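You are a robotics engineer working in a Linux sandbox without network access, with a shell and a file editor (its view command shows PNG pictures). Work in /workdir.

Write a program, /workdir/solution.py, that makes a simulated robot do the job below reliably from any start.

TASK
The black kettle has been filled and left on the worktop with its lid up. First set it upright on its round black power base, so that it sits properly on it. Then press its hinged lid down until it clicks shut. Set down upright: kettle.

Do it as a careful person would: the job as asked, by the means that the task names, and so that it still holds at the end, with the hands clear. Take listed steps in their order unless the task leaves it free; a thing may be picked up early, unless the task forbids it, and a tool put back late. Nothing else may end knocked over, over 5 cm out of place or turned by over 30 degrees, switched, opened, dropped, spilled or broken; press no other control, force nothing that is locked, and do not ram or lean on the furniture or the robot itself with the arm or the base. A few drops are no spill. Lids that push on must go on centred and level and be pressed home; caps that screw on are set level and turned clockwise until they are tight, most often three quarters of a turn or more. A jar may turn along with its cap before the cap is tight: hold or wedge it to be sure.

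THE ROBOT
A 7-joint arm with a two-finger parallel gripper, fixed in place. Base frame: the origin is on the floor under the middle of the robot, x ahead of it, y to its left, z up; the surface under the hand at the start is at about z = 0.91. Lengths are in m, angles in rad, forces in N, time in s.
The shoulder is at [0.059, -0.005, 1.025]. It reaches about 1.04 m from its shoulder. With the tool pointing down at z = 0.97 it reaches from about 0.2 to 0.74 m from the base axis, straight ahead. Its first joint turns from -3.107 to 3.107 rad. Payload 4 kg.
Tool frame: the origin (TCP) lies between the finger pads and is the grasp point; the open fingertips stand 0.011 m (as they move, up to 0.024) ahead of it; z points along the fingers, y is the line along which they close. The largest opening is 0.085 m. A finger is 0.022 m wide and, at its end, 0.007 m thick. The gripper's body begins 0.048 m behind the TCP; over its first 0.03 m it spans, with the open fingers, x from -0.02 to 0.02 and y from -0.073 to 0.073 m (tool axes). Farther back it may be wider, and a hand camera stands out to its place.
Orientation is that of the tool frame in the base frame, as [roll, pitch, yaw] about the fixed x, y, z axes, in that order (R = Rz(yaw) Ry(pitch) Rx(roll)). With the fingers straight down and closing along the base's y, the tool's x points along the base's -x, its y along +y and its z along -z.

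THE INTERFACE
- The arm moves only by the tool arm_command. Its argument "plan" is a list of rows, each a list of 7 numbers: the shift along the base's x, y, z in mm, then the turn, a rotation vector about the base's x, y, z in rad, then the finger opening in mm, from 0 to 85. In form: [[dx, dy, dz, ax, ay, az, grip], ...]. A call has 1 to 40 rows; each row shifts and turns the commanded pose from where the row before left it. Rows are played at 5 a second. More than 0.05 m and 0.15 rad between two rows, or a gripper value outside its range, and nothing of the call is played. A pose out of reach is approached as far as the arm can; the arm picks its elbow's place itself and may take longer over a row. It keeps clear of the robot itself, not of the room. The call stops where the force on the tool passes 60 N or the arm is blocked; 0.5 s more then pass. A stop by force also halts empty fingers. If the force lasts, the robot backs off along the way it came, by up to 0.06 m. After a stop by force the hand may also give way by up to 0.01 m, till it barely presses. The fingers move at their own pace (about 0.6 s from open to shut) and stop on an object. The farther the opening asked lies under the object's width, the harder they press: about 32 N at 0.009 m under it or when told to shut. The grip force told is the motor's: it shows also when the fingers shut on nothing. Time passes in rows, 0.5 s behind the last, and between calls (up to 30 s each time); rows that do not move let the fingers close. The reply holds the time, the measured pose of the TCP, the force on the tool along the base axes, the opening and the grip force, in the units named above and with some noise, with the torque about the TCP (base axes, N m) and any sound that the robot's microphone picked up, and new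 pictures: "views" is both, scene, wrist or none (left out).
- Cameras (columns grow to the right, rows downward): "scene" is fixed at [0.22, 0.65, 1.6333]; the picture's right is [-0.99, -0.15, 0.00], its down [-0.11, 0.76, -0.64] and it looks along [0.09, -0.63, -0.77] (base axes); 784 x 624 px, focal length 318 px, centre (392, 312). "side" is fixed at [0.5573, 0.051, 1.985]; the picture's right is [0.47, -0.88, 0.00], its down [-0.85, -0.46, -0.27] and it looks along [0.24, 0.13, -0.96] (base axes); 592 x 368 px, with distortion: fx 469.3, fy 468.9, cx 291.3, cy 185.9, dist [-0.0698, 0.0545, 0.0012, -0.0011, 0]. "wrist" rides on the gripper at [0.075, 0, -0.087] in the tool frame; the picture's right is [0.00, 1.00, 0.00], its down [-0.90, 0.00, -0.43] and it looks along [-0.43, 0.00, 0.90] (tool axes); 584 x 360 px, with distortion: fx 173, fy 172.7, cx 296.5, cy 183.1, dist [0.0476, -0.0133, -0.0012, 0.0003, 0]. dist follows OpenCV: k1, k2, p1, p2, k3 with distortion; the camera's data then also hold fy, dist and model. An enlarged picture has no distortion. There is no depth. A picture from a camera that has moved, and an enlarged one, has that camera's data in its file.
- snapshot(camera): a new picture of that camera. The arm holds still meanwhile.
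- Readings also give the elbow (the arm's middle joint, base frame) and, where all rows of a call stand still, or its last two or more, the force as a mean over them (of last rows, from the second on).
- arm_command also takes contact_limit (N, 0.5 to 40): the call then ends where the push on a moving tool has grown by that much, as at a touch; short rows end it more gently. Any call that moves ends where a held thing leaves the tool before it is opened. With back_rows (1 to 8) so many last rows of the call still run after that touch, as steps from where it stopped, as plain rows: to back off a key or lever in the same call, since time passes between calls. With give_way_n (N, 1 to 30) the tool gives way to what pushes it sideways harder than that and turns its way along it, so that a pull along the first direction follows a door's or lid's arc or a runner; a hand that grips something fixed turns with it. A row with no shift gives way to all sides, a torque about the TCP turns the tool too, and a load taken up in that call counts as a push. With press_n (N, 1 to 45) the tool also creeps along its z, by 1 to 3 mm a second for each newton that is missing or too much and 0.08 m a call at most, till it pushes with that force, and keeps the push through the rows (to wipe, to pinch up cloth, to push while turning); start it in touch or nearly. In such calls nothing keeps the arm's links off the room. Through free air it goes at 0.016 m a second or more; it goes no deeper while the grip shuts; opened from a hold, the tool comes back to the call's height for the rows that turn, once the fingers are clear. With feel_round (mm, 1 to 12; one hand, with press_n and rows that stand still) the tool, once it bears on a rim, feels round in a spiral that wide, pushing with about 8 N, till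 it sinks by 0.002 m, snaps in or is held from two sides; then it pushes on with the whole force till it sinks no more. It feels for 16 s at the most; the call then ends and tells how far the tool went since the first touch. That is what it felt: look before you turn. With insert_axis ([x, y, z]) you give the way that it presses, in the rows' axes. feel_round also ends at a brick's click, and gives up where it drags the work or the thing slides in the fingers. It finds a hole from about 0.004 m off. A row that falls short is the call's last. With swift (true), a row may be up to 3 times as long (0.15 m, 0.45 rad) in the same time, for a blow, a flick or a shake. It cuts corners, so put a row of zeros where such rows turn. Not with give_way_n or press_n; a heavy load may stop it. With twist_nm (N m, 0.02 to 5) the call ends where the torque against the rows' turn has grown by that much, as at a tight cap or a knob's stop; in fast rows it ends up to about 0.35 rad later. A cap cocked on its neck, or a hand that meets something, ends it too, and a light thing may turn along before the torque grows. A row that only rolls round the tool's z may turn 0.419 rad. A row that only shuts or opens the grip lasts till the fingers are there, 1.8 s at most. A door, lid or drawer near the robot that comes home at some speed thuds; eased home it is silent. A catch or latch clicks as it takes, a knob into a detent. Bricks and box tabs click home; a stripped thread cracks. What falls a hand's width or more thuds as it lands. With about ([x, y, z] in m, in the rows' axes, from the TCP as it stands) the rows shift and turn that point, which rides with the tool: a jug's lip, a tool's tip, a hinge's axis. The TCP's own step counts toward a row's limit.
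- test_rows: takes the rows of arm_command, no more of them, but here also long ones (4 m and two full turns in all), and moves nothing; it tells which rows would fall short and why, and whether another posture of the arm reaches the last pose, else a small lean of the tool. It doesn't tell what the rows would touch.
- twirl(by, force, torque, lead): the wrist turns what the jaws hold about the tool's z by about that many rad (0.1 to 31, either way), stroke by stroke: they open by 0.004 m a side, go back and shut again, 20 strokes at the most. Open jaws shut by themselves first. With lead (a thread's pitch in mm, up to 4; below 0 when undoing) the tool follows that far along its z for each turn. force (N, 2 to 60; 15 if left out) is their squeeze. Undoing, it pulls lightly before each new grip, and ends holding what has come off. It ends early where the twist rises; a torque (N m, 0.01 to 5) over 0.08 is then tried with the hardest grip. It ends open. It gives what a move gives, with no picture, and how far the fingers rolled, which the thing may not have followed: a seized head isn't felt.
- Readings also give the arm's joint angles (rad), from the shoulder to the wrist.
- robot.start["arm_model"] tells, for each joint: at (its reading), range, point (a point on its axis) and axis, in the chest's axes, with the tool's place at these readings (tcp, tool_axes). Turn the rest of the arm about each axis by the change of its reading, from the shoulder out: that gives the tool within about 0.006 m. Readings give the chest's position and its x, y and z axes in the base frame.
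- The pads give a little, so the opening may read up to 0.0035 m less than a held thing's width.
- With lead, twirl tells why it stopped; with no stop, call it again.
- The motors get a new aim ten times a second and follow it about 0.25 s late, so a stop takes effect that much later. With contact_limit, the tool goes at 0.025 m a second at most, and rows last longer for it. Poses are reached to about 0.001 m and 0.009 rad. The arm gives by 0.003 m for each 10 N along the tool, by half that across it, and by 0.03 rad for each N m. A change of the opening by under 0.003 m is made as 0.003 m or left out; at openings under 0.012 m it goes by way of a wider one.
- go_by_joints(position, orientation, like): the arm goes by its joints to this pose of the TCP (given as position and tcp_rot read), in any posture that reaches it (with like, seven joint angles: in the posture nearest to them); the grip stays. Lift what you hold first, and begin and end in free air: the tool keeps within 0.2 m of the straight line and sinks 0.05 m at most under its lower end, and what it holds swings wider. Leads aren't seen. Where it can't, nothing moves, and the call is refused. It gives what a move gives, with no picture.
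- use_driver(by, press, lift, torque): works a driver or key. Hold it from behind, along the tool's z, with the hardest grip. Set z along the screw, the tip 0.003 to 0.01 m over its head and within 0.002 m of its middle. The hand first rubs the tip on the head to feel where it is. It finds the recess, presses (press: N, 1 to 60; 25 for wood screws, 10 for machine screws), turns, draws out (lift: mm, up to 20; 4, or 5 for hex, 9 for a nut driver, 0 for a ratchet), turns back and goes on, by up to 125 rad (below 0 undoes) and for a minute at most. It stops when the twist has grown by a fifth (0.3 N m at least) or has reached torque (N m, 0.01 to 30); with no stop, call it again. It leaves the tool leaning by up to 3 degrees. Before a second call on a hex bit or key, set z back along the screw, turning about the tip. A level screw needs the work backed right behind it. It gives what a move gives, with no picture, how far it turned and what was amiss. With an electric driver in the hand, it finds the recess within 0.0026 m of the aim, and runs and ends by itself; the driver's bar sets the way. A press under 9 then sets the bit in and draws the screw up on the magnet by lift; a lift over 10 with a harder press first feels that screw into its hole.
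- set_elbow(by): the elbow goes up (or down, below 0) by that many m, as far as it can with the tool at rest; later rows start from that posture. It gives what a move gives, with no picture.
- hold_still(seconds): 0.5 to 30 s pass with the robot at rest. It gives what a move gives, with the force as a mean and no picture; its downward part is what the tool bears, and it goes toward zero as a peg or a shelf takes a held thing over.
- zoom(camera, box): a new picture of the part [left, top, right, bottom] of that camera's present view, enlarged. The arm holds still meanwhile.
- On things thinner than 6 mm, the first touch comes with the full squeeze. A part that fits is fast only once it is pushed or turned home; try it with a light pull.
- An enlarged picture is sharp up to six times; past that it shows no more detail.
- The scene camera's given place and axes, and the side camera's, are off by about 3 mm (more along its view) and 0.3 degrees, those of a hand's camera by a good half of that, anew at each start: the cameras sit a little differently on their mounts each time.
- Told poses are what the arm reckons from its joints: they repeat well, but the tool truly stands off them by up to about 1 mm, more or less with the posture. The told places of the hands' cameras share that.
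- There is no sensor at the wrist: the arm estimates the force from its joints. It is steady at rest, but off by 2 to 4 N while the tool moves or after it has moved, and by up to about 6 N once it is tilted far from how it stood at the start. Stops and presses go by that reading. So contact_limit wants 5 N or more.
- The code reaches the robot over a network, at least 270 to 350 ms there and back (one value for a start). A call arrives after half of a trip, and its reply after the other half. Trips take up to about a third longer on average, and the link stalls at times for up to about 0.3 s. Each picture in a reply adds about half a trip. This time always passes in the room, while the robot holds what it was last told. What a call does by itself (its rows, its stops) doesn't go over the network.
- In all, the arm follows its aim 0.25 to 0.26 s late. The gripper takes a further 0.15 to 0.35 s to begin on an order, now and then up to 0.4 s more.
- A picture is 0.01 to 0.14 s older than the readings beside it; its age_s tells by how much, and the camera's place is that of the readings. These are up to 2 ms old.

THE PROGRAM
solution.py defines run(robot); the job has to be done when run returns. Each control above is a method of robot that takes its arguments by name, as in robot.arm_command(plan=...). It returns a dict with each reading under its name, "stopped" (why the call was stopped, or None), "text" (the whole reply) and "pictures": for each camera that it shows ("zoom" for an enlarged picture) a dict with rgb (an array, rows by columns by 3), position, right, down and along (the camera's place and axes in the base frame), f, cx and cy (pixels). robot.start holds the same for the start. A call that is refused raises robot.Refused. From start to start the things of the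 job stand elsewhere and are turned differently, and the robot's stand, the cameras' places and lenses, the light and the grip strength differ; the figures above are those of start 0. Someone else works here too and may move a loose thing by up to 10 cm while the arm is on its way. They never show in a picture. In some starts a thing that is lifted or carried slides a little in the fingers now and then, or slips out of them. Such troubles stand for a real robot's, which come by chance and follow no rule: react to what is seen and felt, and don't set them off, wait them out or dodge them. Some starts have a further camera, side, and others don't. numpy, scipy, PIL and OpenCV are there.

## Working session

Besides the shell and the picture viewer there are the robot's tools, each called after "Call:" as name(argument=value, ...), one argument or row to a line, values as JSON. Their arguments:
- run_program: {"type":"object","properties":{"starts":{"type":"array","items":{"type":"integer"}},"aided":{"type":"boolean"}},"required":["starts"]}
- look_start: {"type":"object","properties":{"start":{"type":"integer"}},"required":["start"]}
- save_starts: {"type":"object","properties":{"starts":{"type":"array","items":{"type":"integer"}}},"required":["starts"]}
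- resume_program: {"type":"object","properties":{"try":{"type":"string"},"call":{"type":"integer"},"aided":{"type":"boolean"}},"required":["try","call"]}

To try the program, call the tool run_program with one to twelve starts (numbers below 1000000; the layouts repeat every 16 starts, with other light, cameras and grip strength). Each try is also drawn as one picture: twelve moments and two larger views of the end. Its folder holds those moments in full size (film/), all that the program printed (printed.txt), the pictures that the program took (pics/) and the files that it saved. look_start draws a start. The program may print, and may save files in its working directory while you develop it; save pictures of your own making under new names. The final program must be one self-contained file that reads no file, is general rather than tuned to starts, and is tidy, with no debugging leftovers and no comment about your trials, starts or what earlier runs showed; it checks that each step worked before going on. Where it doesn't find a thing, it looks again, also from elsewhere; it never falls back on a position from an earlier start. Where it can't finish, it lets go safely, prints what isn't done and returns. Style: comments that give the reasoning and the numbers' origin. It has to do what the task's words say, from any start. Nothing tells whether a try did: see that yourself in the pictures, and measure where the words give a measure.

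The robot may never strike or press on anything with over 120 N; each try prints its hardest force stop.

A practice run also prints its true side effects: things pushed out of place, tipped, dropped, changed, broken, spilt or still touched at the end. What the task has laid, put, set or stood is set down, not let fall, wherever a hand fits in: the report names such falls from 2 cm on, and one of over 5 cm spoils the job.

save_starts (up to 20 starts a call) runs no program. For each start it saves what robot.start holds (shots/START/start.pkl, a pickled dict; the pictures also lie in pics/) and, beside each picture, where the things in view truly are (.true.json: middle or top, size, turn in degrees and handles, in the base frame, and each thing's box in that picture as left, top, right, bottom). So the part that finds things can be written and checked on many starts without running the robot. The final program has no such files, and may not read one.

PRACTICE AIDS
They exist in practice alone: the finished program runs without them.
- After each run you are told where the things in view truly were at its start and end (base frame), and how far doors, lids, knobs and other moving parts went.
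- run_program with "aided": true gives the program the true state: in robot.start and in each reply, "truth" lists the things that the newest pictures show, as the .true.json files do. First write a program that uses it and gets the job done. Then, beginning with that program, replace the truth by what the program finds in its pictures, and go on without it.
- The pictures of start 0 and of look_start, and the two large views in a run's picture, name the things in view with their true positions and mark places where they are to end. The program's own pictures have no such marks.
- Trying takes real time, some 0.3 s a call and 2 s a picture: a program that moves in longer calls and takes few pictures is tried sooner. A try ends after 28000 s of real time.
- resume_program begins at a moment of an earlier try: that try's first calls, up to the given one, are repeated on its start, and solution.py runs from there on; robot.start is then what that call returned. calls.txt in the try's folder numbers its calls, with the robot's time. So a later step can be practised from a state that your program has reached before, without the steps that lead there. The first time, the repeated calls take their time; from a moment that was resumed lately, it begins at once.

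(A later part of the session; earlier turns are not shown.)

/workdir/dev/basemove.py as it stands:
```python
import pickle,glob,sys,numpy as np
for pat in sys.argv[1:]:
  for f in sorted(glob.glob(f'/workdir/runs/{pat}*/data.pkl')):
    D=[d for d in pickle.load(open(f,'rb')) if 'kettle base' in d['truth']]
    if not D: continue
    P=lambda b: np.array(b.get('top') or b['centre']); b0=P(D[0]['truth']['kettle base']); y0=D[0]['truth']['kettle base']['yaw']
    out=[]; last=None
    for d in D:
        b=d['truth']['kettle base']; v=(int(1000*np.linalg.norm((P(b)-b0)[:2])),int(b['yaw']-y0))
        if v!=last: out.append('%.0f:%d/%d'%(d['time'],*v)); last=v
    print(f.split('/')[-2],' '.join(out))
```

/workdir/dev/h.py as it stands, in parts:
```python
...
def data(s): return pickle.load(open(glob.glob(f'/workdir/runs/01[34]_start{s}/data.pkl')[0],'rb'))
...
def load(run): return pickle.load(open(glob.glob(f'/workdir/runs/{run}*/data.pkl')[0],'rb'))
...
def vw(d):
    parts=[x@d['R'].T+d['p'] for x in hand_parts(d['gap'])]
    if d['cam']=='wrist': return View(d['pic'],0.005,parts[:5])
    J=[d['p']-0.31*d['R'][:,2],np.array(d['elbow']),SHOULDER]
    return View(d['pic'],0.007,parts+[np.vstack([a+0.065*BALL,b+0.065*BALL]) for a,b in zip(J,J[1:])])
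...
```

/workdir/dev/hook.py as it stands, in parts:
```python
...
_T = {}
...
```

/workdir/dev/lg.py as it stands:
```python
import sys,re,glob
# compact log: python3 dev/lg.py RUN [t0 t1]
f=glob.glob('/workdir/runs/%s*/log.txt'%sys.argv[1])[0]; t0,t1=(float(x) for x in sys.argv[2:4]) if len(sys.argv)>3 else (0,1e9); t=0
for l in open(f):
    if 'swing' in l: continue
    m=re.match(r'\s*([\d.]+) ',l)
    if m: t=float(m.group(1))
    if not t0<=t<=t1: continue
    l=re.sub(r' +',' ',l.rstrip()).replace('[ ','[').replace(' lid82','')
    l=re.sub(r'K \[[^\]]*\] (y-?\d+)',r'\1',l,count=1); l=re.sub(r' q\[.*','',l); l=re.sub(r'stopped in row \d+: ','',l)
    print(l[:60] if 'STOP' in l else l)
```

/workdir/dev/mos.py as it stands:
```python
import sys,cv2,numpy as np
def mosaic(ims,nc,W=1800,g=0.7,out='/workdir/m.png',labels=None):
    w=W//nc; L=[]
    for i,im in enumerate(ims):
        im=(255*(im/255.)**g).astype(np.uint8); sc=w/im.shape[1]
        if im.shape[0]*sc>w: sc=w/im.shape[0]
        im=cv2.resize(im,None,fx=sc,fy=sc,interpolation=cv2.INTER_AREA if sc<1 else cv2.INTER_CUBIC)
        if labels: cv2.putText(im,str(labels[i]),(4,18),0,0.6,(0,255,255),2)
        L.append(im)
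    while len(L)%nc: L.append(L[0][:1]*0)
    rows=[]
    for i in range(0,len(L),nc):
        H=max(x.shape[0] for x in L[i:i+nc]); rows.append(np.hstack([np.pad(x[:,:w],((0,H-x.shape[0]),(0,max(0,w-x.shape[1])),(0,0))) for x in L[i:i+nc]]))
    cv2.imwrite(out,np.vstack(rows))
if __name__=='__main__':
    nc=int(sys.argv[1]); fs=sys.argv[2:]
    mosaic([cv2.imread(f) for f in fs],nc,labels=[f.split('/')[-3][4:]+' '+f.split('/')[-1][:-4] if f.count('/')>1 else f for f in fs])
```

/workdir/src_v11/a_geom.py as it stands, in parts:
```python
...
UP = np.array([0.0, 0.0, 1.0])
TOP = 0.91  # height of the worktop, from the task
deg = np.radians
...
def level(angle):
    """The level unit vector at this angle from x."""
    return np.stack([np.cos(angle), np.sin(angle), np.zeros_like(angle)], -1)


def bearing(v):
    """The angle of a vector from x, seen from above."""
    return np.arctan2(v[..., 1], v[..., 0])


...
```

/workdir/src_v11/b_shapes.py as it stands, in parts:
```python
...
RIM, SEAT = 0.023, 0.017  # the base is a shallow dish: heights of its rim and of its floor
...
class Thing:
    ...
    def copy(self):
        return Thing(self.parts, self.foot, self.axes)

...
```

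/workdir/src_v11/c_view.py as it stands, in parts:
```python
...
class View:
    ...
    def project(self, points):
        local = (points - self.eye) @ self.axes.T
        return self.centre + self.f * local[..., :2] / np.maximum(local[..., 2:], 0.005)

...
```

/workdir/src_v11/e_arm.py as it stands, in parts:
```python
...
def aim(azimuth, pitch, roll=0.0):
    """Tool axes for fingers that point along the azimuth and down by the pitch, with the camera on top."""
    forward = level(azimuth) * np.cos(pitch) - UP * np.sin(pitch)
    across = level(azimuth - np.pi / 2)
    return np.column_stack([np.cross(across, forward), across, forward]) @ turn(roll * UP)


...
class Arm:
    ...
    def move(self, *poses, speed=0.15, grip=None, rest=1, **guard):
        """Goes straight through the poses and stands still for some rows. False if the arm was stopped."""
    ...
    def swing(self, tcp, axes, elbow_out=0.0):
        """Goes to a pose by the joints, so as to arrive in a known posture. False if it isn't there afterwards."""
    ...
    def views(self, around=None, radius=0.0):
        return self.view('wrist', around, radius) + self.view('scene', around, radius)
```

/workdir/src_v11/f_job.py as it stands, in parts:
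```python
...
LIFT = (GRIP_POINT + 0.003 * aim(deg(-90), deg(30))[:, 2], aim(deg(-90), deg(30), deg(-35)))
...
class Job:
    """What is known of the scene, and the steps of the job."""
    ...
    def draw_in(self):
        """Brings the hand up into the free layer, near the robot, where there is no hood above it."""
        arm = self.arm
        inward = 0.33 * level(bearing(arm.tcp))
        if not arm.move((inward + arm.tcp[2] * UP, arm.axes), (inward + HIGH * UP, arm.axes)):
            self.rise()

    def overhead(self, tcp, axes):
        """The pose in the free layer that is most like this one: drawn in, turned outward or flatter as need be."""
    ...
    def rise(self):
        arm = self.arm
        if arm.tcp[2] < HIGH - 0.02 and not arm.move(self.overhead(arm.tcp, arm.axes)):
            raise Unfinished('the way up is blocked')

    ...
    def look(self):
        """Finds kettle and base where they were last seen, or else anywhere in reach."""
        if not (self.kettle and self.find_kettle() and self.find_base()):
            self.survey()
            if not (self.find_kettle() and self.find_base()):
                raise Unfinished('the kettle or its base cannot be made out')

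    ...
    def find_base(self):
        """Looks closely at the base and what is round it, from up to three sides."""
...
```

View /workdir/m.png

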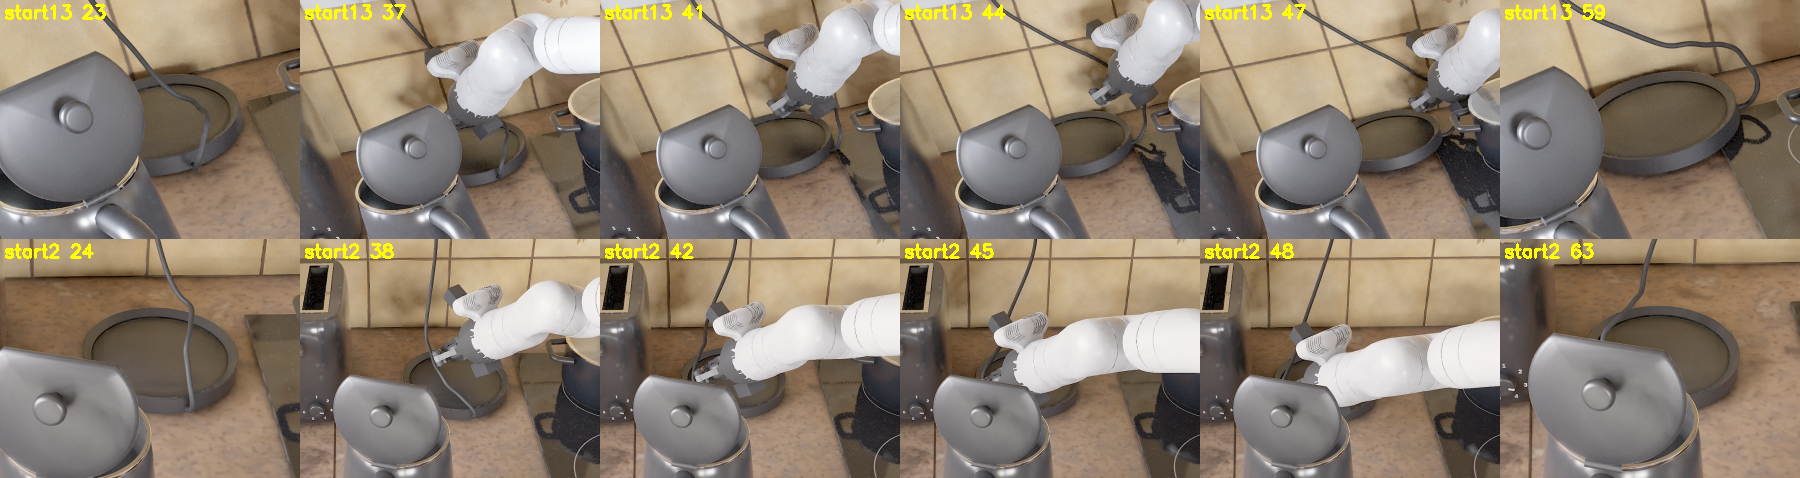

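```bash
cd /workdir; grep -v swing runs/042_start2/log.txt | cut -c1-170 | tail -8; cat dev/cordtop.py | head -30; sed -n 1,60p src/c_view.py; sed -n 1,30p src/b_shapes.py
```

```text
 18.2 kettle    K [637 202 910] y119 ln[-0. -0.] s0.50 B s0.46 k-b[-166  318    0] | F[1 1 0] g85.3/0
 23.8 base      K [637 202 910] y119 ln[-0. -0.] s0.50 B s0.72 k-b[-166  317    0] | F[1 0 1] g85.3/0
 37.5 sweep     1.0 [-0.1, -2.0, 2.4]
 41.8 sweep     1.0 [-1.0, 0.3, -0.1]
 44.9 sweep     1.0 [-1.9, -0.5, 2.3]
 48.0 sweep     1.0 [5.1, -6.8, 14.9]
 63.2 base      K [637 202 910] y119 ln[-0. -0.] s0.50 B s0.70 k-b[-189  260    0] | F[-1  1  1] g0.0/23
 63.2 cord      0.0
from h import *
ims=[];labs=[]
for run in sys.argv[1:]:
    D=load(run); d=[x for x in D if x.get('tag')=='base'][0]; i=[k for k,x in enumerate(D) if x is d][0]
    w=vw(D[i-1]); s=vw(d)
    base=search_base([w,s],plane(np.r_[0.75,-0.1,TOP],0.6))
    g=plane(base.foot+SEAT*UP,0.14,0.001)
    px=w.project(g).astype(np.float32)
    im=cv2.remap(w.rgb[:,:,::-1].copy(),px[...,0],px[...,1],cv2.INTER_LINEAR)
    im=np.clip(255*(im/255.)**0.5,0,255).astype(np.uint8)
    c=cord_on_seat(w,base)
    def P(p): return (int((p[1]-base.foot[1])*1000+140),int((p[0]-base.foot[0])*1000+140))
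    if c is not None:
        cv2.circle(im,P(c[0]),3,(0,0,255),-1); cv2.line(im,P(c[0]),P(c[0]+0.03*c[1]),(0,0,255),1)
    cv2.line(im,P(base.foot),P(base.foot+0.1*level(bearing(base.foot))),(0,255,0),1)
    im=im[::-1,::-1].copy()
    ims.append(cv2.resize(im,None,fx=1.5,fy=1.5)); labs.append(run)
    print(run,base.foot,np.degrees(bearing(base.foot)),None if c is None else ((c[0]-base.foot)*1000,c[1]))
mosaic(ims,4,labels=labs)


# ----------------------------------------------------------------------------------------------------------------------
# Fitting outlines to pictures
# ----------------------------------------------------------------------------------------------------------------------

# How far the fit may move a thing: standard deviations of the shifts along, and the turns about, x, y and z.
STANDING = (0.05, 0.05, 1e-4, 1e-4, 1e-4, 0.5)  # the kettle on the worktop
RAISED = (0.02, 0.02, 0.003, 0.04, 0.04, 0.2)  # the kettle on the base, where it may lean
HELD = (0.002, 0.002, 0.008, 0.05, 0.05, 0.15)  # in the fingers it can slide down the bar, lean, and swing about it
LYING = (0.05, 0.05, 1e-4, 1e-4, 1e-4, 1e-4)  # the round base
NUDGED = (0.008, 0.008, *LYING[2:])  # the base, whose place was known a moment ago

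# How far from the outline each round of the fit looks for an edge. The narrow search keeps the kettle's foot from
# being drawn to the base's rim, which is 12 mm farther out.
WIDE = (0.012, 0.012, 0.008, 0.006, 0.004, 0.003, 0.003)
NARROW = (0.008, 0.006, 0.005, 0.004, 0.003, 0.003)

# Shadows and dark things behind it hide part of an outline, so a right fit has a support of 0.4 to 0.7 only;
# stray edges give a wrong one up to about 0.2.
FOUND, CHANCE = 0.3, 0.2


class View:
    """A picture without distortion, with the robot's own parts blanked out (as NaN)."""

    def __init__(self, picture, mount_error=0.0, robot_parts=()):
        self.eye = np.array(picture['position'], float)
        self.axes = np.array([picture['right'], picture['down'], picture['along']], float)
        self.f = picture['f']
        self.centre = np.array([picture['cx'], picture['cy']], float) - 0.5  # pixels' middles at whole numbers
        self.mount_error = mount_error  # by how much the line of sight may be off
        self.rgb = np.ascontiguousarray(picture['rgb'])
        hidden = np.zeros(self.rgb.shape[:2], np.uint8)
        if 'dist' in picture:
            (cx, cy), f = self.centre, self.f
            lens, ideal = (np.array([[f, 0, cx], [0, fy, cy], [0, 0, 1]]) for fy in (picture.get('fy', f), f))
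            self.rgb = cv2.undistort(self.rgb, lens, np.array(picture['dist'], float), None, ideal)
            hidden[ndimage.binary_opening(self.rgb.max(2) == 0, np.ones((3, 3)))] = 1  # the empty margin that leaves
        for part in robot_parts:
            if self.depth(part).max() > 0.01:
                self.paint(hidden, part)
        # In logarithms, a step is the same under any light and colour cast; the 10 damps the grain in the dark.
        self.shades = np.log(cv2.GaussianBlur(self.rgb.astype(np.float32), (0, 0), 0.9) + 10)
        self.shades[cv2.dilate(hidden, np.ones((5, 5), np.uint8)) > 0] = np.nan
        # Kettle and base are dark and neutral, worktop and tiles lighter and warm: 0.7 brightness + 1.3 red over blue.
        self.tone = self.shades @ np.float32([2.0, 0.0, -1.3])

    def depth(self, points):
        return (points - self.eye) @ self.axes[2]

    def project(self, points):
        local = (points - self.eye) @ self.axes.T
        return self.centre + self.f * local[..., :2] / np.maximum(local[..., 2:], 0.005)

    def paint(self, mask, part):
        cv2.fillConvexPoly(mask, cv2.convexHull(self.project(part).astype(np.int32)), 1)

    def hides(self, thing, points):
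        """Whether the thing, with 8 mm added for the error of its place and for blur, covers each of the points."""


# ----------------------------------------------------------------------------------------------------------------------
# Shapes: lists of convex parts, each given by its corners. The sizes of the kettle and its base are triangulated from
# pictures of them. The kettle's frame has its origin in the middle of the foot and its x towards the handle.
# ----------------------------------------------------------------------------------------------------------------------

FOOT = 0.078  # radius of the kettle's foot
HANDLE = np.array([(60, 178), (80, 181), (98, 180), (114, 172), (121, 158), (125, 113),
                   (126, 71), (119, 53), (104, 43), (74, 38)]) / 1000  # the handle's middle line, as x and z
BAR = 0.011  # radius of the handle's round bar
HINGE = np.array([0.0615, 0, 0.199])
LID_UP = deg(82)
RIM, SEAT = 0.023, 0.017  # the base is a shallow dish: heights of its rim and of its floor
IN_SEAT = 0.011  # the foot has 6 mm of play in the seat, and the rim's slope guides it in from 5 mm farther off
OVERLAP = 0.17  # with their middles nearer than this, the foot reaches over the base (radius 0.09)


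def kettle_parts(lid):
    """The kettle with its lid open by this angle; the figures are in mm."""
    body = np.vstack([ring(r, z) for r, z in ((76, 0), (78, 4), (78, 16), (60.5, 191), (57, 196))])
    spout = np.vstack([box([x], (-y, y), [z]) for x, y, z in ((-75, 4, 199), (-52, 25, 198), (-64, 5, 165))])
    switch = box((97, 125), (-11.5, 11.5), (20, 25)) @ turn(deg(-60) * UP).T
    plate = np.vstack([ring(58, 198.5), ring(58, 201), [(-13, 0, 213)]])
    plate[:, 0] = np.maximum(plate[:, 0], -42)  # the lid is cut off straight at the spout
    knob = np.vstack([ring(11, 217, 16), ring(11, 225, 16)]) + (-13, 0, 0)
    hoops = [ring(BAR, 0, 16) @ turn([0, np.arctan2(dx, dz), 0]).T + (x, 0, z)
             for (x, z), (dx, dz) in zip(HANDLE, np.gradient(HANDLE, axis=0))]
    return ([p / 1000 for p in (body, spout, switch)]
            + [(p / 1000 - HINGE) @ turn([0, lid, 0]).T + HINGE for p in (plate, knob)]
```

```bash
cd /workdir/dev; cat h.py | head -30; cat > y1.py <<'EOF'
from h import *
import glob
ims=[];labs=[]
for run in sys.argv[1:]:
    D=load(run); d=[x for x in D if x.get('tag')=='base'][0]; i=[k for k,x in enumerate(D) if x is d][0]
    w=vw(D[i-1]); b=d['truth']['kettle base']; foot=np.r_[(b.get('top') or b['centre'])[:2],TOP]
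    o=level(bearing(foot)); l=np.cross(UP,o); s=np.arange(140,-141,-1)/1000
    g=foot+SEAT*UP+s[:,None,None]*o+s[None,:,None]*l
    px=w.project(g).astype(np.float32)
    im=cv2.remap(w.rgb[:,:,::-1].copy(),px[...,0],px[...,1],cv2.INTER_LINEAR)
    im=np.clip(255*(im/255.)**0.6,0,255).astype(np.uint8); im[140,::4]=im[::4,140]=(0,255,0)
    ims.append(im); labs.append(run); print(run, np.round(w.eye-foot,3), np.round([(w.eye-foot)@o,(w.eye-foot)@l],3))
mosaic(ims,4,W=1600,g=1,labels=labs)
EOF
python3 y1.py 067_start317 065_start306 065_start318 065_start310
```

```text
import sys,pickle,glob,time,json,copy
sys.path.insert(0,'/workdir/dev')
for f in ('src/a_geom.py','src/b_shapes.py','src/c_view.py','src/d_find.py','src/e_arm.py','src/f_job.py'): exec(open('/workdir/'+f).read())
from mos import mosaic
from kin import Kin
np.set_printoptions(precision=3,suppress=True,linewidth=200)
def data(s): return pickle.load(open(glob.glob(f'/workdir/runs/01[34]_start{s}/data.pkl')[0],'rb'))
def mkview(pic,cam,p,R,gap,q=None,K=None):
    parts=[x@R.T+p for x in hand_parts(gap)]
    if cam=='wrist': parts=parts[:5]
    elif K is not None:
        P=K.fk(q)[2]; ch=[p-0.26*R[:,2],P[5],P[3],P[1]]
        parts+=[np.vstack([a+0.065*BALL,b+0.065*BALL]) for a,b in zip(ch,ch[1:])]
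    return View(pic,0.005 if cam=='wrist' else 0.007,parts)
def kin_of(s): return Kin(pickle.load(open(f'/workdir/shots/{s}/start.pkl','rb'))['arm_model'])
def dview(d,K): return mkview(d['pic'],d['cam'],d['p'],d['R'],d.get('gap',0.085),d['q'],K)
def tk(T):
    k=T['kettle']; a=deg(k['yaw']); c=np.array(k['centre'])-0.0315*level(a); c[2]=k['centre'][2]-0.098
    return Thing(kettle_parts(deg(T['kettle lid']['now'])),c,turn(a*UP))
def tb(T): return Thing(base_parts(),np.r_[T['kettle base']['top'][:2],0.91],np.eye(3))
def draw(v,things,shift=(0,0),up=1):
    c=v.centre; v.centre=c+v.f*np.array(shift); im=v.rgb[:,:,::-1].copy(); im[np.isnan(v.tone)]//=2
    if up!=1: im=cv2.resize(im,None,fx=up,fy=up,interpolation=cv2.INTER_CUBIC)
    P,N,o=outline(v,things,0.004)
    for u in v.project(P): cv2.circle(im,tuple(int(x) for x in np.round(((u+.5)*up-.5)*16)),14,(0,255,0),-1,cv2.LINE_AA,4)
    v.centre=c; return im

def load(run): return pickle.load(open(glob.glob(f'/workdir/runs/{run}*/data.pkl')[0],'rb'))
SHOULDER=np.array([0.059,-0.005,1.025])
def vw(d):
067_start317 [-0.31   0.078  0.484] [-0.32  0.  ]
065_start306 [-0.317  0.044  0.484] [-0.32  -0.002]
065_start318 [-0.314  0.058  0.483] [-0.319  0.002]
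065_start310 [-0.317  0.052  0.484] [-0.321 -0.001]
```

View /workdir/m.png

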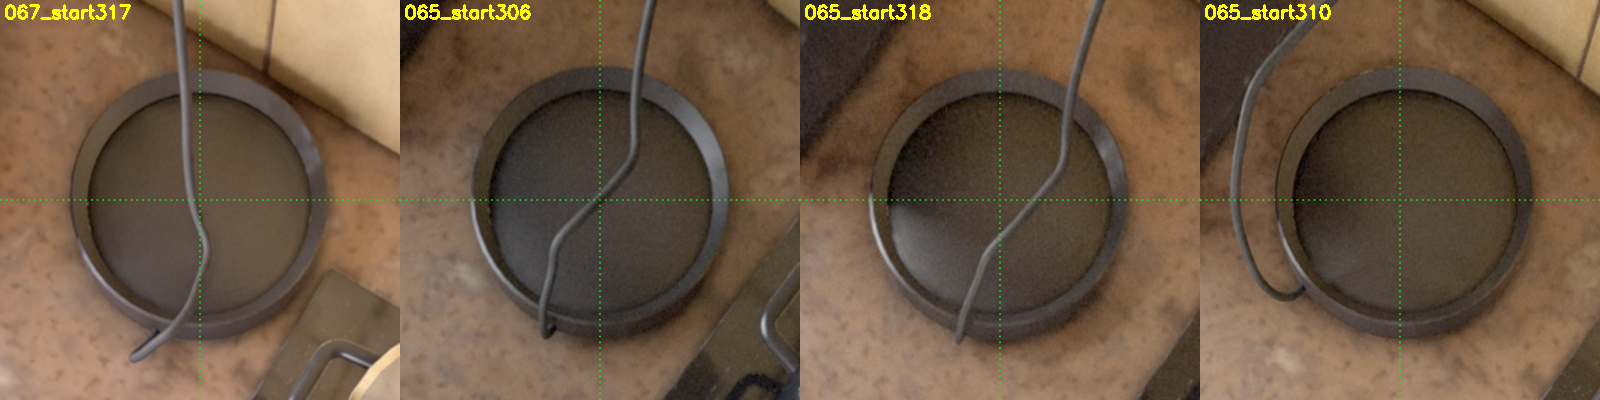

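```bash
cd /workdir; python3 dev/basemove.py 064 066_start125 066_start317; for r in 067_start125 064_start221; do echo $r; python3 dev/lg.py $r 135 215 | grep -E ' (hold|down) |STOP' | sed -E 's/ s0\.[0-9]+ B s0\.[0-9]+//; s/ey[-0-9.]+ //' | cut -c1-150; done; grep route runs/06[47]_start{125,221,13,317}/log.txt 2>/dev/null | cut -c1-140
```

```text
064_start125 13:0/0 96:2/2 134:13/9 148:16/11 156:25/19 183:24/19
064_start13 13:0/0 137:1/1 155:3/3 158:4/3 164:10/9 167:11/9 189:5/14
064_start221 13:0/0 155:1/1 162:3/3 165:7/6 188:5/10
064_start317 13:0/0 137:1/1 241:2/2 266:3/3
066_start125 13:0/0 157:1/1 163:3/2 198:3/3 251:12/9 255:17/13 283:18/13 342:20/16 349:23/17 373:23/19
066_start317 13:0/0 158:0/1 165:1/1 185:3/3 191:13/11 211:15/13 267:15/19 270:15/23
067_start125
137.0 hold y112 ln[0.2 -0.2] k-b[-104 130 27] | eK[3 -2 2] eB[1 0] T k-b[-107 133 26] ln[-0.7 -0.1] by52 n17 | F[-1 1 -11] g44.5/21
141.1 hold y111 ln[-0.3 -0.2] k-b[-105 128 26] | eK[3 -3 1] eB[1 0] T k-b[-107 131 25] ln[-1.2 0.1] by52 n18 | F[-2 1 -12] g44.5/21
145.3 hold y111 ln[-0.1 -0.1] k-b[-104 127 26] | eK[3 -2 0] eB[1 -1] T k-b[-106 129 27] ln[-0.7 -0. ] by52 n19 | F[0 2 -13] g44.5/20
149.3 hold y111 ln[-0.1 0.2] k-b[-104 127 26] | eK[3 -2 -1] eB[1 -1] T k-b[-106 129 28] ln[-0.6 0.3] by52 n19 | F[-1 1 -13] g44.5/21
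153.5 hold y112 ln[0.7 0.3] k-b[-100 127 30] | eK[2 -2 1] eB[1 -1] T k-b[-102 128 29] ln[0.1 0.6] by52 n17 | F[0 0 -12] g44.5/22
158.7 hold y109 ln[-0.4 0. ] k-b[-90 112 24] | eK[2 -2 -3] eB[1 -1] T k-b[-92 113 27] ln[-0.6 0.6] by52 n19 | F[-2 1 -12] g44.5/21
164.0 hold y107 ln[0. 0.2] k-b[-77 98 28] | eK[2 -2 -3] eB[1 -1] T k-b[-78 100 31] ln[-0.4 0.7] by52 n16 | F[-2 -2 -12] g44.5/21
169.4 hold y105 ln[-0. -0.] k-b[-67 85 26] | eK[2 -3 -3] eB[1 -1] T k-b[-68 87 30] ln[-0.6 0.2] by52 n16 | F[-1 1 -12] g44.5/21
175.4 hold y103 ln[-0.3 -0.1] k-b[-55 70 27] | eK[1 -3 -4] eB[1 -1] T k-b[-55 72 31] ln[-0.6 0.2] by52 n16 | F[-1 2 -12] g44.5/20
180.4 hold y100 ln[-0.1 -0.1] k-b[-47 57 26] | eK[1 -2 -4] eB[1 -1] T k-b[-46 58 30] ln[-0.4 0.3] by52 n9 | F[-2 2 -12] g44.5/20
184.1 hold y95 ln[0.1 -0.6] k-b[-34 39 32] | eK[2 -3 1] eB[-6 4] T k-b[-42 46 31] ln[-0.6 -0.7] by54 n41 | F[-2 3 -13] g44.5/21
187.9 hold y95 ln[0.2 -0. ] k-b[-26 32 26] | eK[1 -3 2] eB[-8 10] T k-b[-35 45 25] ln[-0.6 0.1] by62 n42 | F[-1 2 -13] g44.7/21
193.3 hold y96 ln[1.7 -1.5] k-b[-25 29 24] | eK[5 -2 -2] eB[-5 6] T k-b[-34 37 26] ln[1.5 -1.6] by64 n39 | F[-1 1 -12] g42.8/14
199.3 hold y91 ln[-0.9 -0.4] k-b[-2 18 21] | eK[3 -1 -5] eB[-9 2] T k-b[-13 22 26] ln[-0.6 -0.2] by69 n46 | F[-1 1 -13] g42.8/14
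204.7 hold y93 ln[0.1 0.5] k-b[-3 7 28] | eK[3 -3 -4] eB[-1 0] T k-b[-7 10 32] ln[0. 0.7] by75 n52 | F[0 2 -13] g42.8/15
208.5 hold y93 ln[0. 0.5] k-b[-2 6 27] | eK[3 -3 -5] eB[1 -1] T k-b[-5 8 32] ln[0. 0.6] by75 n54 | F[0 1 -13] g42.8/16
 STOP the force on the tool changed by as much as was asked;
213.0 down y93 ln[0.5 1. ] k-b[-3 5 13] | eK[5 -1 -5] eB[1 -1] T k-b[-8 4 18] ln[1.4 -1.2] by75 | F[0 2 -10] g41.5/14
064_start221
140.8 hold y127 ln[-0. -0.1] k-b[5 25 26] | eK[3 2 0] eB[2 -1] T k-b[4 21 26] ln[-0.2 -0.2] by52 n26 | F[0 0 -13] g45.1/20
144.8 hold y120 ln[-0.2 0.6] k-b[4 19 26] | eK[-2 0 -2] eB[2 -1] T k-b[8 17 28] ln[0.4 1.2] by52 n29 | F[0 1 -13] g45.1/21
148.8 hold y116 ln[0.2 1. ] k-b[8 15 27] | eK[-2 1 -3] eB[2 -1] T k-b[11 13 30] ln[1.1 1.4] by52 n32 | F[1 2 -12] g45.1/21
155.0 hold y113 ln[-0.3 -1. ] k-b[11 12 21] | eK[-1 1 -5] eB[1 -1] T k-b[14 10 25] ln[0.7 -0.6] by53 n36 | F[0 2 -12] g44.8/21
161.6 hold y112 ln[-0.2 -1.3] k-b[18 7 16] | eK[4 -2 -9] eB[2 0] T k-b[16 9 25] ln[-0.1 -2.2] by55 n28 | F[-1 3 -11] g44.5/18
165.1 hold y111 ln[0.4 -0. ] k-b[18 5 29] | eK[19 -5 2] eB[1 4] T k-b[1 14 27] ln[-3.5 -8.5] by58 n28 | F[0 1 -11] g44.8/19
 STOP the force on the tool changed by as much as was asked;
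169.1 down y111 ln[2.1 1.9] k-b[22 3 28] | eK[23 -2 1] eB[1 5] T k-b[0 10 27] ln[-1.1 -8.6] by58 | F[-2 0 -9] g43.7/20
runs/064_start125/log.txt: 24.0 route     [-123.0, 169.0, 121.0] [-35.0, 48.0, 121.0] [5.0, 23.0, 121.0] 1.0 0.0
runs/067_start125/log.txt: 23.2 route     [-123.0, 169.0, 116.0] [-35.0, 48.0, 116.0] [5.0, 23.0, 116.0] 1.0 0.0
runs/064_start221/log.txt: 24.5 route     [-92.0, 188.0, 126.0] [-26.0, 53.0, 126.0] [5.0, 23.0, 126.0] 1.0 0.0
runs/064_start13/log.txt: 23.4 route     [-129.0, 160.0, 116.0] [-21.0, 55.0, 116.0] [5.0, 23.0, 116.0] 1.0 0.0
runs/064_start317/log.txt: 23.9 route     [-123.0, 169.0, 121.0] [-35.0, 48.0, 121.0] [5.0, 23.0, 121.0] 1.0 0.0
runs/064_start317/log.txt:197.1 route     [-129.0, 159.0, 116.0] [-21.0, 55.0, 116.0] [5.0, 23.0, 116.0] 1.0 0.0
runs/067_start317/log.txt: 22.6 route     [-92.0, 188.0, 126.0] [-26.0, 53.0, 126.0] [5.0, 23.0, 126.0] 1.0 0.0
runs/067_start317/log.txt:192.8 route     [-129.0, 160.0, 115.0] [-21.0, 56.0, 115.0] [5.0, 23.0, 115.0] 1.0 0.0
runs/067_start317/log.txt:340.0 route     [-128.0, 161.0, 115.0] [-21.0, 56.0, 115.0] [5.0, 23.0, 115.0] 1.0 0.0
```

```bash
cd /workdir; sed -n 30,83p src/b_shapes.py | head -30; cat > dev/x_cord2.py <<'EOF'

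def _tb():
    b = _T['kettle base']; return np.round(1000 * np.array((b.get('top') or b['centre'])[:2])), b['yaw']
def _run(robot):
    job = Job(robot); arm = job.arm
    job.draw_in(); job.look()
    base = job.base; outward = bearing(base.foot); o, l = level(outward), level(outward + np.pi / 2)
    axes = aim(outward, deg(50))
    def tip(a, b, h=RIM + 0.012): return base.foot + a * o + b * l + h * UP - 0.024 * axes[:, 2], axes
    first = tip(-0.008, -0.03)
    job.rise(); above = job.overhead(*first)
    arm.swing(*above) or arm.move(above)
    arm.move((first[0] - 0.06 * axes[:, 2] + 0.03 * UP, axes), grip=0)
    arm.move(first, speed=0.05)
    def peek():
        arm.views(base.foot + 0.05 * UP, 0.17); job.log('peek', *_tb(), arm.reading['force'])
    peek()
    for p in (tip(-0.008, 0.03), tip(-0.008, 0.06), tip(-0.01, 0.08), tip(-0.012, 0.095)):
        arm.move(p, speed=0.03, rest=2); peek()
    arm.move((arm.tcp - 0.06 * axes[:, 2], axes), speed=0.03); peek()
    job.rise(); job.find_base(); job.log('cord', job.cord is not None, *_tb())
EOF
sh dev/build.sh dev/x_cord2.py
```

```text
            + [(p / 1000 - HINGE) @ turn([0, lid, 0]).T + HINGE for p in (plate, knob)]
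            + [np.vstack(pair) for pair in zip(hoops, hoops[1:])])


def base_parts():
    return [np.vstack([ring(r, z, 48) for r, z in ((0.09, 0), (0.09, 0.012), (0.0885, RIM))])]


def hand_parts(gap):
    """The hand in the tool frame; the figures are in mm, from the robot's description and its outline in pictures."""
    g = 1000 * gap
    tip = 24.5 - 13.5 * (g / 85) ** 2.6  # the fingertips advance from 11 to 24 mm as they shut
    parts = []
    for side in (-1, 1):
        pad = np.vstack([box((-11, 11), (g / 2, g / 2 + 7), [tip]),
                         box((-11, 11), (g / 2, g / 2 + 13), (tip - 7, tip - 38))])
        link = np.vstack([box((-w, w), [y], [z]) for w, y, z in (
            (19, g / 2, tip - 40), (13, g / 2 + 13, tip - 36), (13, g / 2 + 29, tip - 48),
            (13, 62 + g / 12, -60 - 0.3 * g), (13, 40, -95), (19, 6, -80))])
        parts += [pad * [1, side, 1], link * [1, side, 1]]
    palm = np.vstack([box((-20, 20), (-20, 20), [-48]), box((-30, 30), (-42, 42), (-80, -105))])
    camera = np.vstack([box((64, 97), (-13, 13), (-112, -82)), box([30], (-8, 8), (-126, -114))])
    housings = box((-54, -30), (-22, 22), (-122, -82)), box((30, 76), (-46, 46), (-170, -135))
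    wrist = np.vstack([ring(42, -100, 12), ring(42, -260, 12)])
    return [p / 1000 for p in (*parts, palm, camera, *housings, wrist)]


class Thing:
    """A shape at a place, and how well the last fit bore that place out."""
```

Call:
run_program(
  starts=[333],
  aided=true,
)

```text
start 333: the program ran to its end; ended at 61 s after 38 calls; force stops 0; side effects: none; picture: runs/072_start333/film.png
truly, at the start (base frame, m): kettle middle [0.68, 0.1, 1.008], turned 157.0 degrees; kettle base top [0.887, -0.221, 0.927], turned 52.0 degrees; kettle lid middle [0.659, 0.108, 1.166], turned to 81.9 degrees (shut 0.0, open 82.0); hob power key middle [0.367, -0.063, 0.916], slid to -0.0 (shut 0.0, open 0.002); hob minus key middle [0.339, -0.091, 0.916], slid to -0.0 (shut 0.0, open 0.002); hob plus key middle [0.31, -0.12, 0.916], slid to -0.0 (shut 0.0, open 0.002); hob one zone key middle [0.268, -0.162, 0.916], slid to -0.0 (shut 0.0, open 0.002); pan lid middle [0.438, -0.269, 1.021], turned -135.0 degrees; hob two zone key middle [0.24, -0.19, 0.916], slid to -0.0 (shut 0.0, open 0.002); hob three zone key middle [0.211, -0.218, 0.916], slid to -0.0 (shut 0.0, open 0.002); saucepan middle [0.422, -0.322, 0.967], turned -107.0 degrees; hob four zone key middle [0.183, -0.247, 0.916], slid to -0.0 (shut 0.0, open 0.002); kettle switch middle [0.695, 0.198, 0.932], turned to -0.0 degrees (shut 0.0, open 14.0); pan lid middle [0.643, -0.325, 1.031], turned -135.0 degrees
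truly, at the end (base frame, m): kettle middle [0.68, 0.1, 1.008], turned 157.0 degrees; kettle base top [0.888, -0.196, 0.927], turned 35.0 degrees; kettle lid middle [0.659, 0.108, 1.166], turned to 81.9 degrees (shut 0.0, open 82.0); pan lid middle [0.643, -0.325, 1.031], turned -135.0 degrees; pan lid middle [0.438, -0.269, 1.021], turned -135.0 degrees; stew pan middle [0.643, -0.325, 0.964], turned -135.0 degrees; saucepan middle [0.422, -0.322, 0.967], turned -107.0 degrees; kettle cord middle [0.892, -0.165, 1.018]; kettle plug middle [0.981, -0.254, 1.2], turned -135.0 degrees; hob power key middle [0.367, -0.063, 0.916], slid to -0.0 (shut 0.0, open 0.002); kettle socket switch middle [1.023, -0.222, 1.2], turned to 16.0 degrees (shut 0.0, open 16.0); hob minus key middle [0.339, -0.091, 0.916], slid to -0.0 (shut 0.0, open 0.002)
truly, parts that move: kettle lid turns from 0 (shut) to 82 (open) degrees: 81.9 at the start, 81.9 to 81.9 on the way, 81.9 at the end; hob power key slides from 0 (shut) to 2 (open) mm: -0 at the start, -0 to -0 on the way, -0 at the end; hob minus key slides from 0 (shut) to 2 (open) mm: -0 at the start, -0 to -0 on the way, -0 at the end; hob plus key slides from 0 (shut) to 2 (open) mm: -0 at the start, -0 to -0 on the way, -0 at the end; hob one zone key slides from 0 (shut) to 2 (open) mm: -0 at the start, -0 to -0 on the way, -0 at the end; hob two zone key slides from 0 (shut) to 2 (open) mm: -0 at the start, -0 to -0 on the way, -0 at the end; hob three zone key slides from 0 (shut) to 2 (open) mm: -0 at the start, -0 to -0 on the way, -0 at the end; hob four zone key slides from 0 (shut) to 2 (open) mm: -0 at the start, -0 to -0 on the way, -0 at the end
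```

```bash
cd /workdir; cp final_v4.py solution.py; grep -E 'peek|cord|STOP|REF' runs/072_start333/log.txt | cut -c1-150; cat > dev/y2.py <<'EOF'
import sys,pickle,glob; sys.path.insert(0,'/workdir/dev')
from mos import *
ims=[];lab=[]
for r in sys.argv[1:]:
    D=pickle.load(open(glob.glob(f'/workdir/runs/{r}*/data.pkl')[0],'rb'))
    I=[i for i,d in enumerate(D) if d.get('tag')=='peek']+[[i for i,d in enumerate(D) if d.get('tag')=='base'][1]]
    I=I[-6:]
    for off in (1,0):
        for i in I: ims.append(D[i-off]['pic']['rgb'][...,::-1].copy()); lab.append('%.0f'%D[i]['time'])
mosaic(ims,len(I),W=1800,g=0.55,labels=lab)
EOF
python3 dev/y2.py 072_start333
```

```text
 33.6 peek      [887.0, -221.0] 52.0 [-1.5, -0.5, 2.0]
 37.8 peek      [887.0, -221.0] 52.0 [0.4, -3.6, 2.8]
 41.1 peek      [887.0, -221.0] 52.0 [0.8, -5.6, 5.3]
 44.1 peek      [887.0, -221.0] 52.0 [1.8, -9.3, 9.2]
 47.1 peek      [887.0, -219.0] 51.0 [4.5, -13.0, 12.5]
 51.1 peek      [888.0, -196.0] 35.0 [-0.6, -1.8, 0.8]
 58.3 cord      0.0 [888.0, -196.0] 35.0
```

View /workdir/m.png

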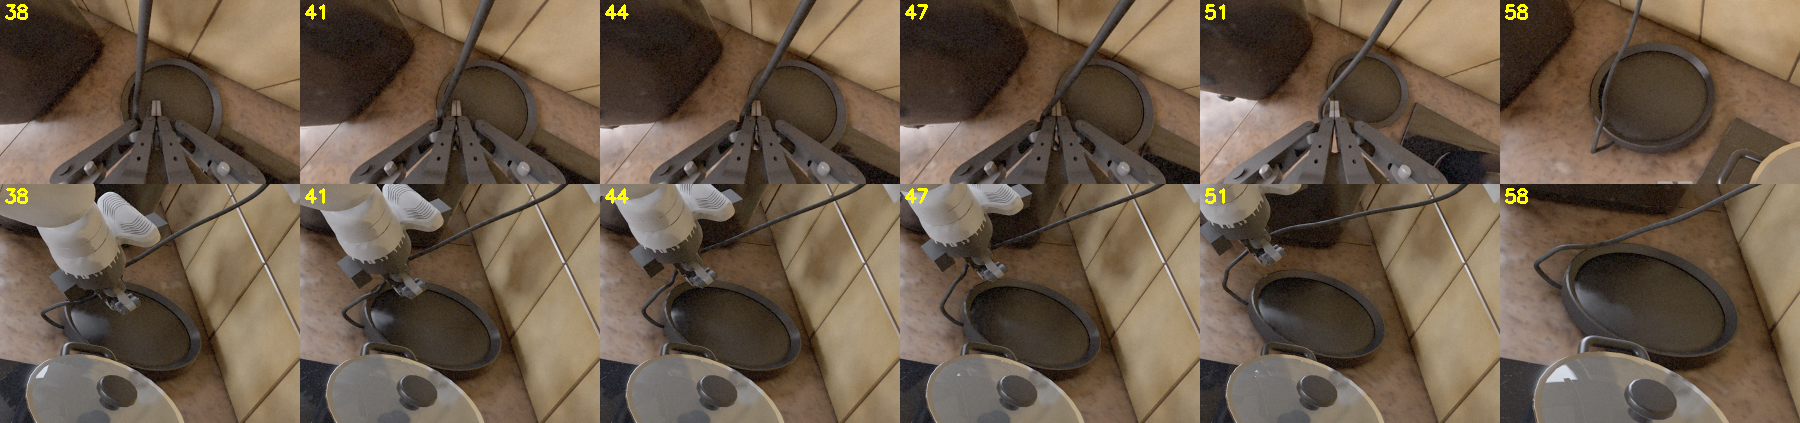

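```bash
cd /workdir/dev; cat > y3.py <<'EOF'
from h import *
run=sys.argv[1]; B=np.array([0.887,-0.221,TOP])
d=glob.glob(f'/workdir/runs/{run}*')[0]
def cam(f):
    j=json.load(open(f)); return np.array(j['position']),np.array([j['right'],j['down'],j['along']])
e0,A0=cam(d+'/pics/000_wrist.json')
Rt=np.diag([-1,1,-1.]); We=np.array([0.075,0,-0.087]); Wa=np.array([[0,1,0],[-0.903,0,-0.43],[-0.43,0,0.903]])
T={int(l.split()[0]):float(l.split()[1]) for l in open(d+'/calls.txt') if l[0].isdigit() or l.strip()[:1].isdigit()}
for f in sorted(glob.glob(d+'/pics/*_wrist.json'))[3:]:
    e,A=cam(f); R=A.T@Wa; tcp=e-R@We; K=R@LIFT[1].T; foot=tcp-K@LIFT[0]; y=bearing(K[:,0])
    print(f[-14:-11],'foot-b',np.round(1000*(foot-B)).astype(int),'yaw %.0f'%np.degrees(y),'lean',np.round(np.degrees([K[:,2]@level(y),K[:,2]@level(y+np.pi/2)]),1),'tcp',np.round(1000*tcp).astype(int))
EOF
python3 y3.py 069_start333 | tail -22; grep -c set_elbow ../runs/069_start333/calls.txt; sed -n 60,104p ../runs/069_start333/calls.txt | awk '{printf "%s:%s %s; ",$1,$2,substr($4,1,5)}'
```

```text
041 foot-b [-165  202   34] yaw 134 lean [-4.3 -1.9] tcp [ 645   70 1051]
045 foot-b [-165  145   36] yaw 119 lean [-4.3 -2.8] tcp [ 672   31 1053]
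050 foot-b [-152  132   26] yaw 118 lean [-3.5 -2.9] tcp [ 685   19 1042]
054 foot-b [-136  118   27] yaw 119 lean [-3.  -3.1] tcp [ 700    6 1042]
057 foot-b [-118  109   25] yaw 120 lean [-3.8 -1.9] tcp [ 715   -6 1042]
061 foot-b [-119  109   29] yaw 120 lean [-3.1 -1.4] tcp [ 713   -5 1044]
066 foot-b [-100   94   27] yaw 121 lean [-1.9 -1.3] tcp [ 728  -20 1040]
071 foot-b [-88  81  29] yaw 120 lean [-2.4 -0.6] tcp [ 742  -33 1042]
074 foot-b [-75  68  29] yaw 119 lean [-2.4 -1. ] tcp [ 756  -45 1043]
078 foot-b [-60  58  26] yaw 121 lean [-3.6 -1.3] tcp [ 770  -58 1042]
082 foot-b [-41  47  25] yaw 122 lean [-3.3 -0.4] tcp [ 785  -71 1041]
087 foot-b [-24  43  25] yaw 123 lean [-3.6  0.6] tcp [ 799  -78 1041]
092 foot-b [ 3 42 24] yaw 127 lean [-3.4  2.3] tcp [ 817  -84 1040]
097 foot-b [30 44 26] yaw 132 lean [-3.1  4.7] tcp [ 833  -90 1041]
101 foot-b [37 35 26] yaw 126 lean [-3.   5.3] tcp [ 849  -92 1040]
106 foot-b [43 26 26] yaw 119 lean [-2.8  5.5] tcp [ 865  -94 1041]
111 foot-b [52 16 28] yaw 113 lean [-2.8  6.5] tcp [ 883  -97 1042]
115 foot-b [64  0 21] yaw 109 lean [-3.   7.4] tcp [ 904 -111 1036]
119 foot-b [59  0 18] yaw 108 lean [-5.   6.2] tcp [ 902 -113 1037]
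122 foot-b [51  0 15] yaw 108 lean [-4.3  4.5] tcp [ 897 -110 1032]
138 foot-b [-330  235  225] yaw 28 lean [-27.7  -7. ] tcp [ 619   30 1281]
167 foot-b [-330  235  225] yaw 28 lean [-27.6  -7.1] tcp [ 619   30 1281]
12
60:110.1 snaps; 61:110.6 zoom; 62:113.2 arm_c; 63:113.5 snaps; 64:114.0 zoom; 65:116.3 set_e; 66:118.5 arm_c; 67:118.8 snaps; 68:119.3 zoom; 69:121.9 set_e; 70:124.1 arm_c; 71:124.4 snaps; 72:124.9 zoom; 73:127.5 set_e; 74:129.9 arm_c; 75:130.3 snaps; 76:130.8 zoom; 77:134.0 set_e; 78:136.4 arm_c; 79:136.8 snaps; 80:137.2 zoom; 81:140.6 set_e; 82:143.0 arm_c; 83:143.3 snaps; 84:143.8 zoom; 85:147.0 set_e; 86:149.4 arm_c; 87:149.7 snaps; 88:150.2 zoom; 89:152.9 set_e; 90:155.4 arm_c; 91:155.7 snaps; 92:156.2 zoom; 93:158.6 set_e; 94:161.0 arm_c; 95:161.3 snaps; 96:161.8 zoom; 97:163.9 arm_c; 98:164.2 snaps; 99:164.8 zoom; 100:167.1 arm_c; 101:167.4 snaps; 102:167.9 zoom; 103:171.6 arm_c; 104:175.2 arm_c; 
```

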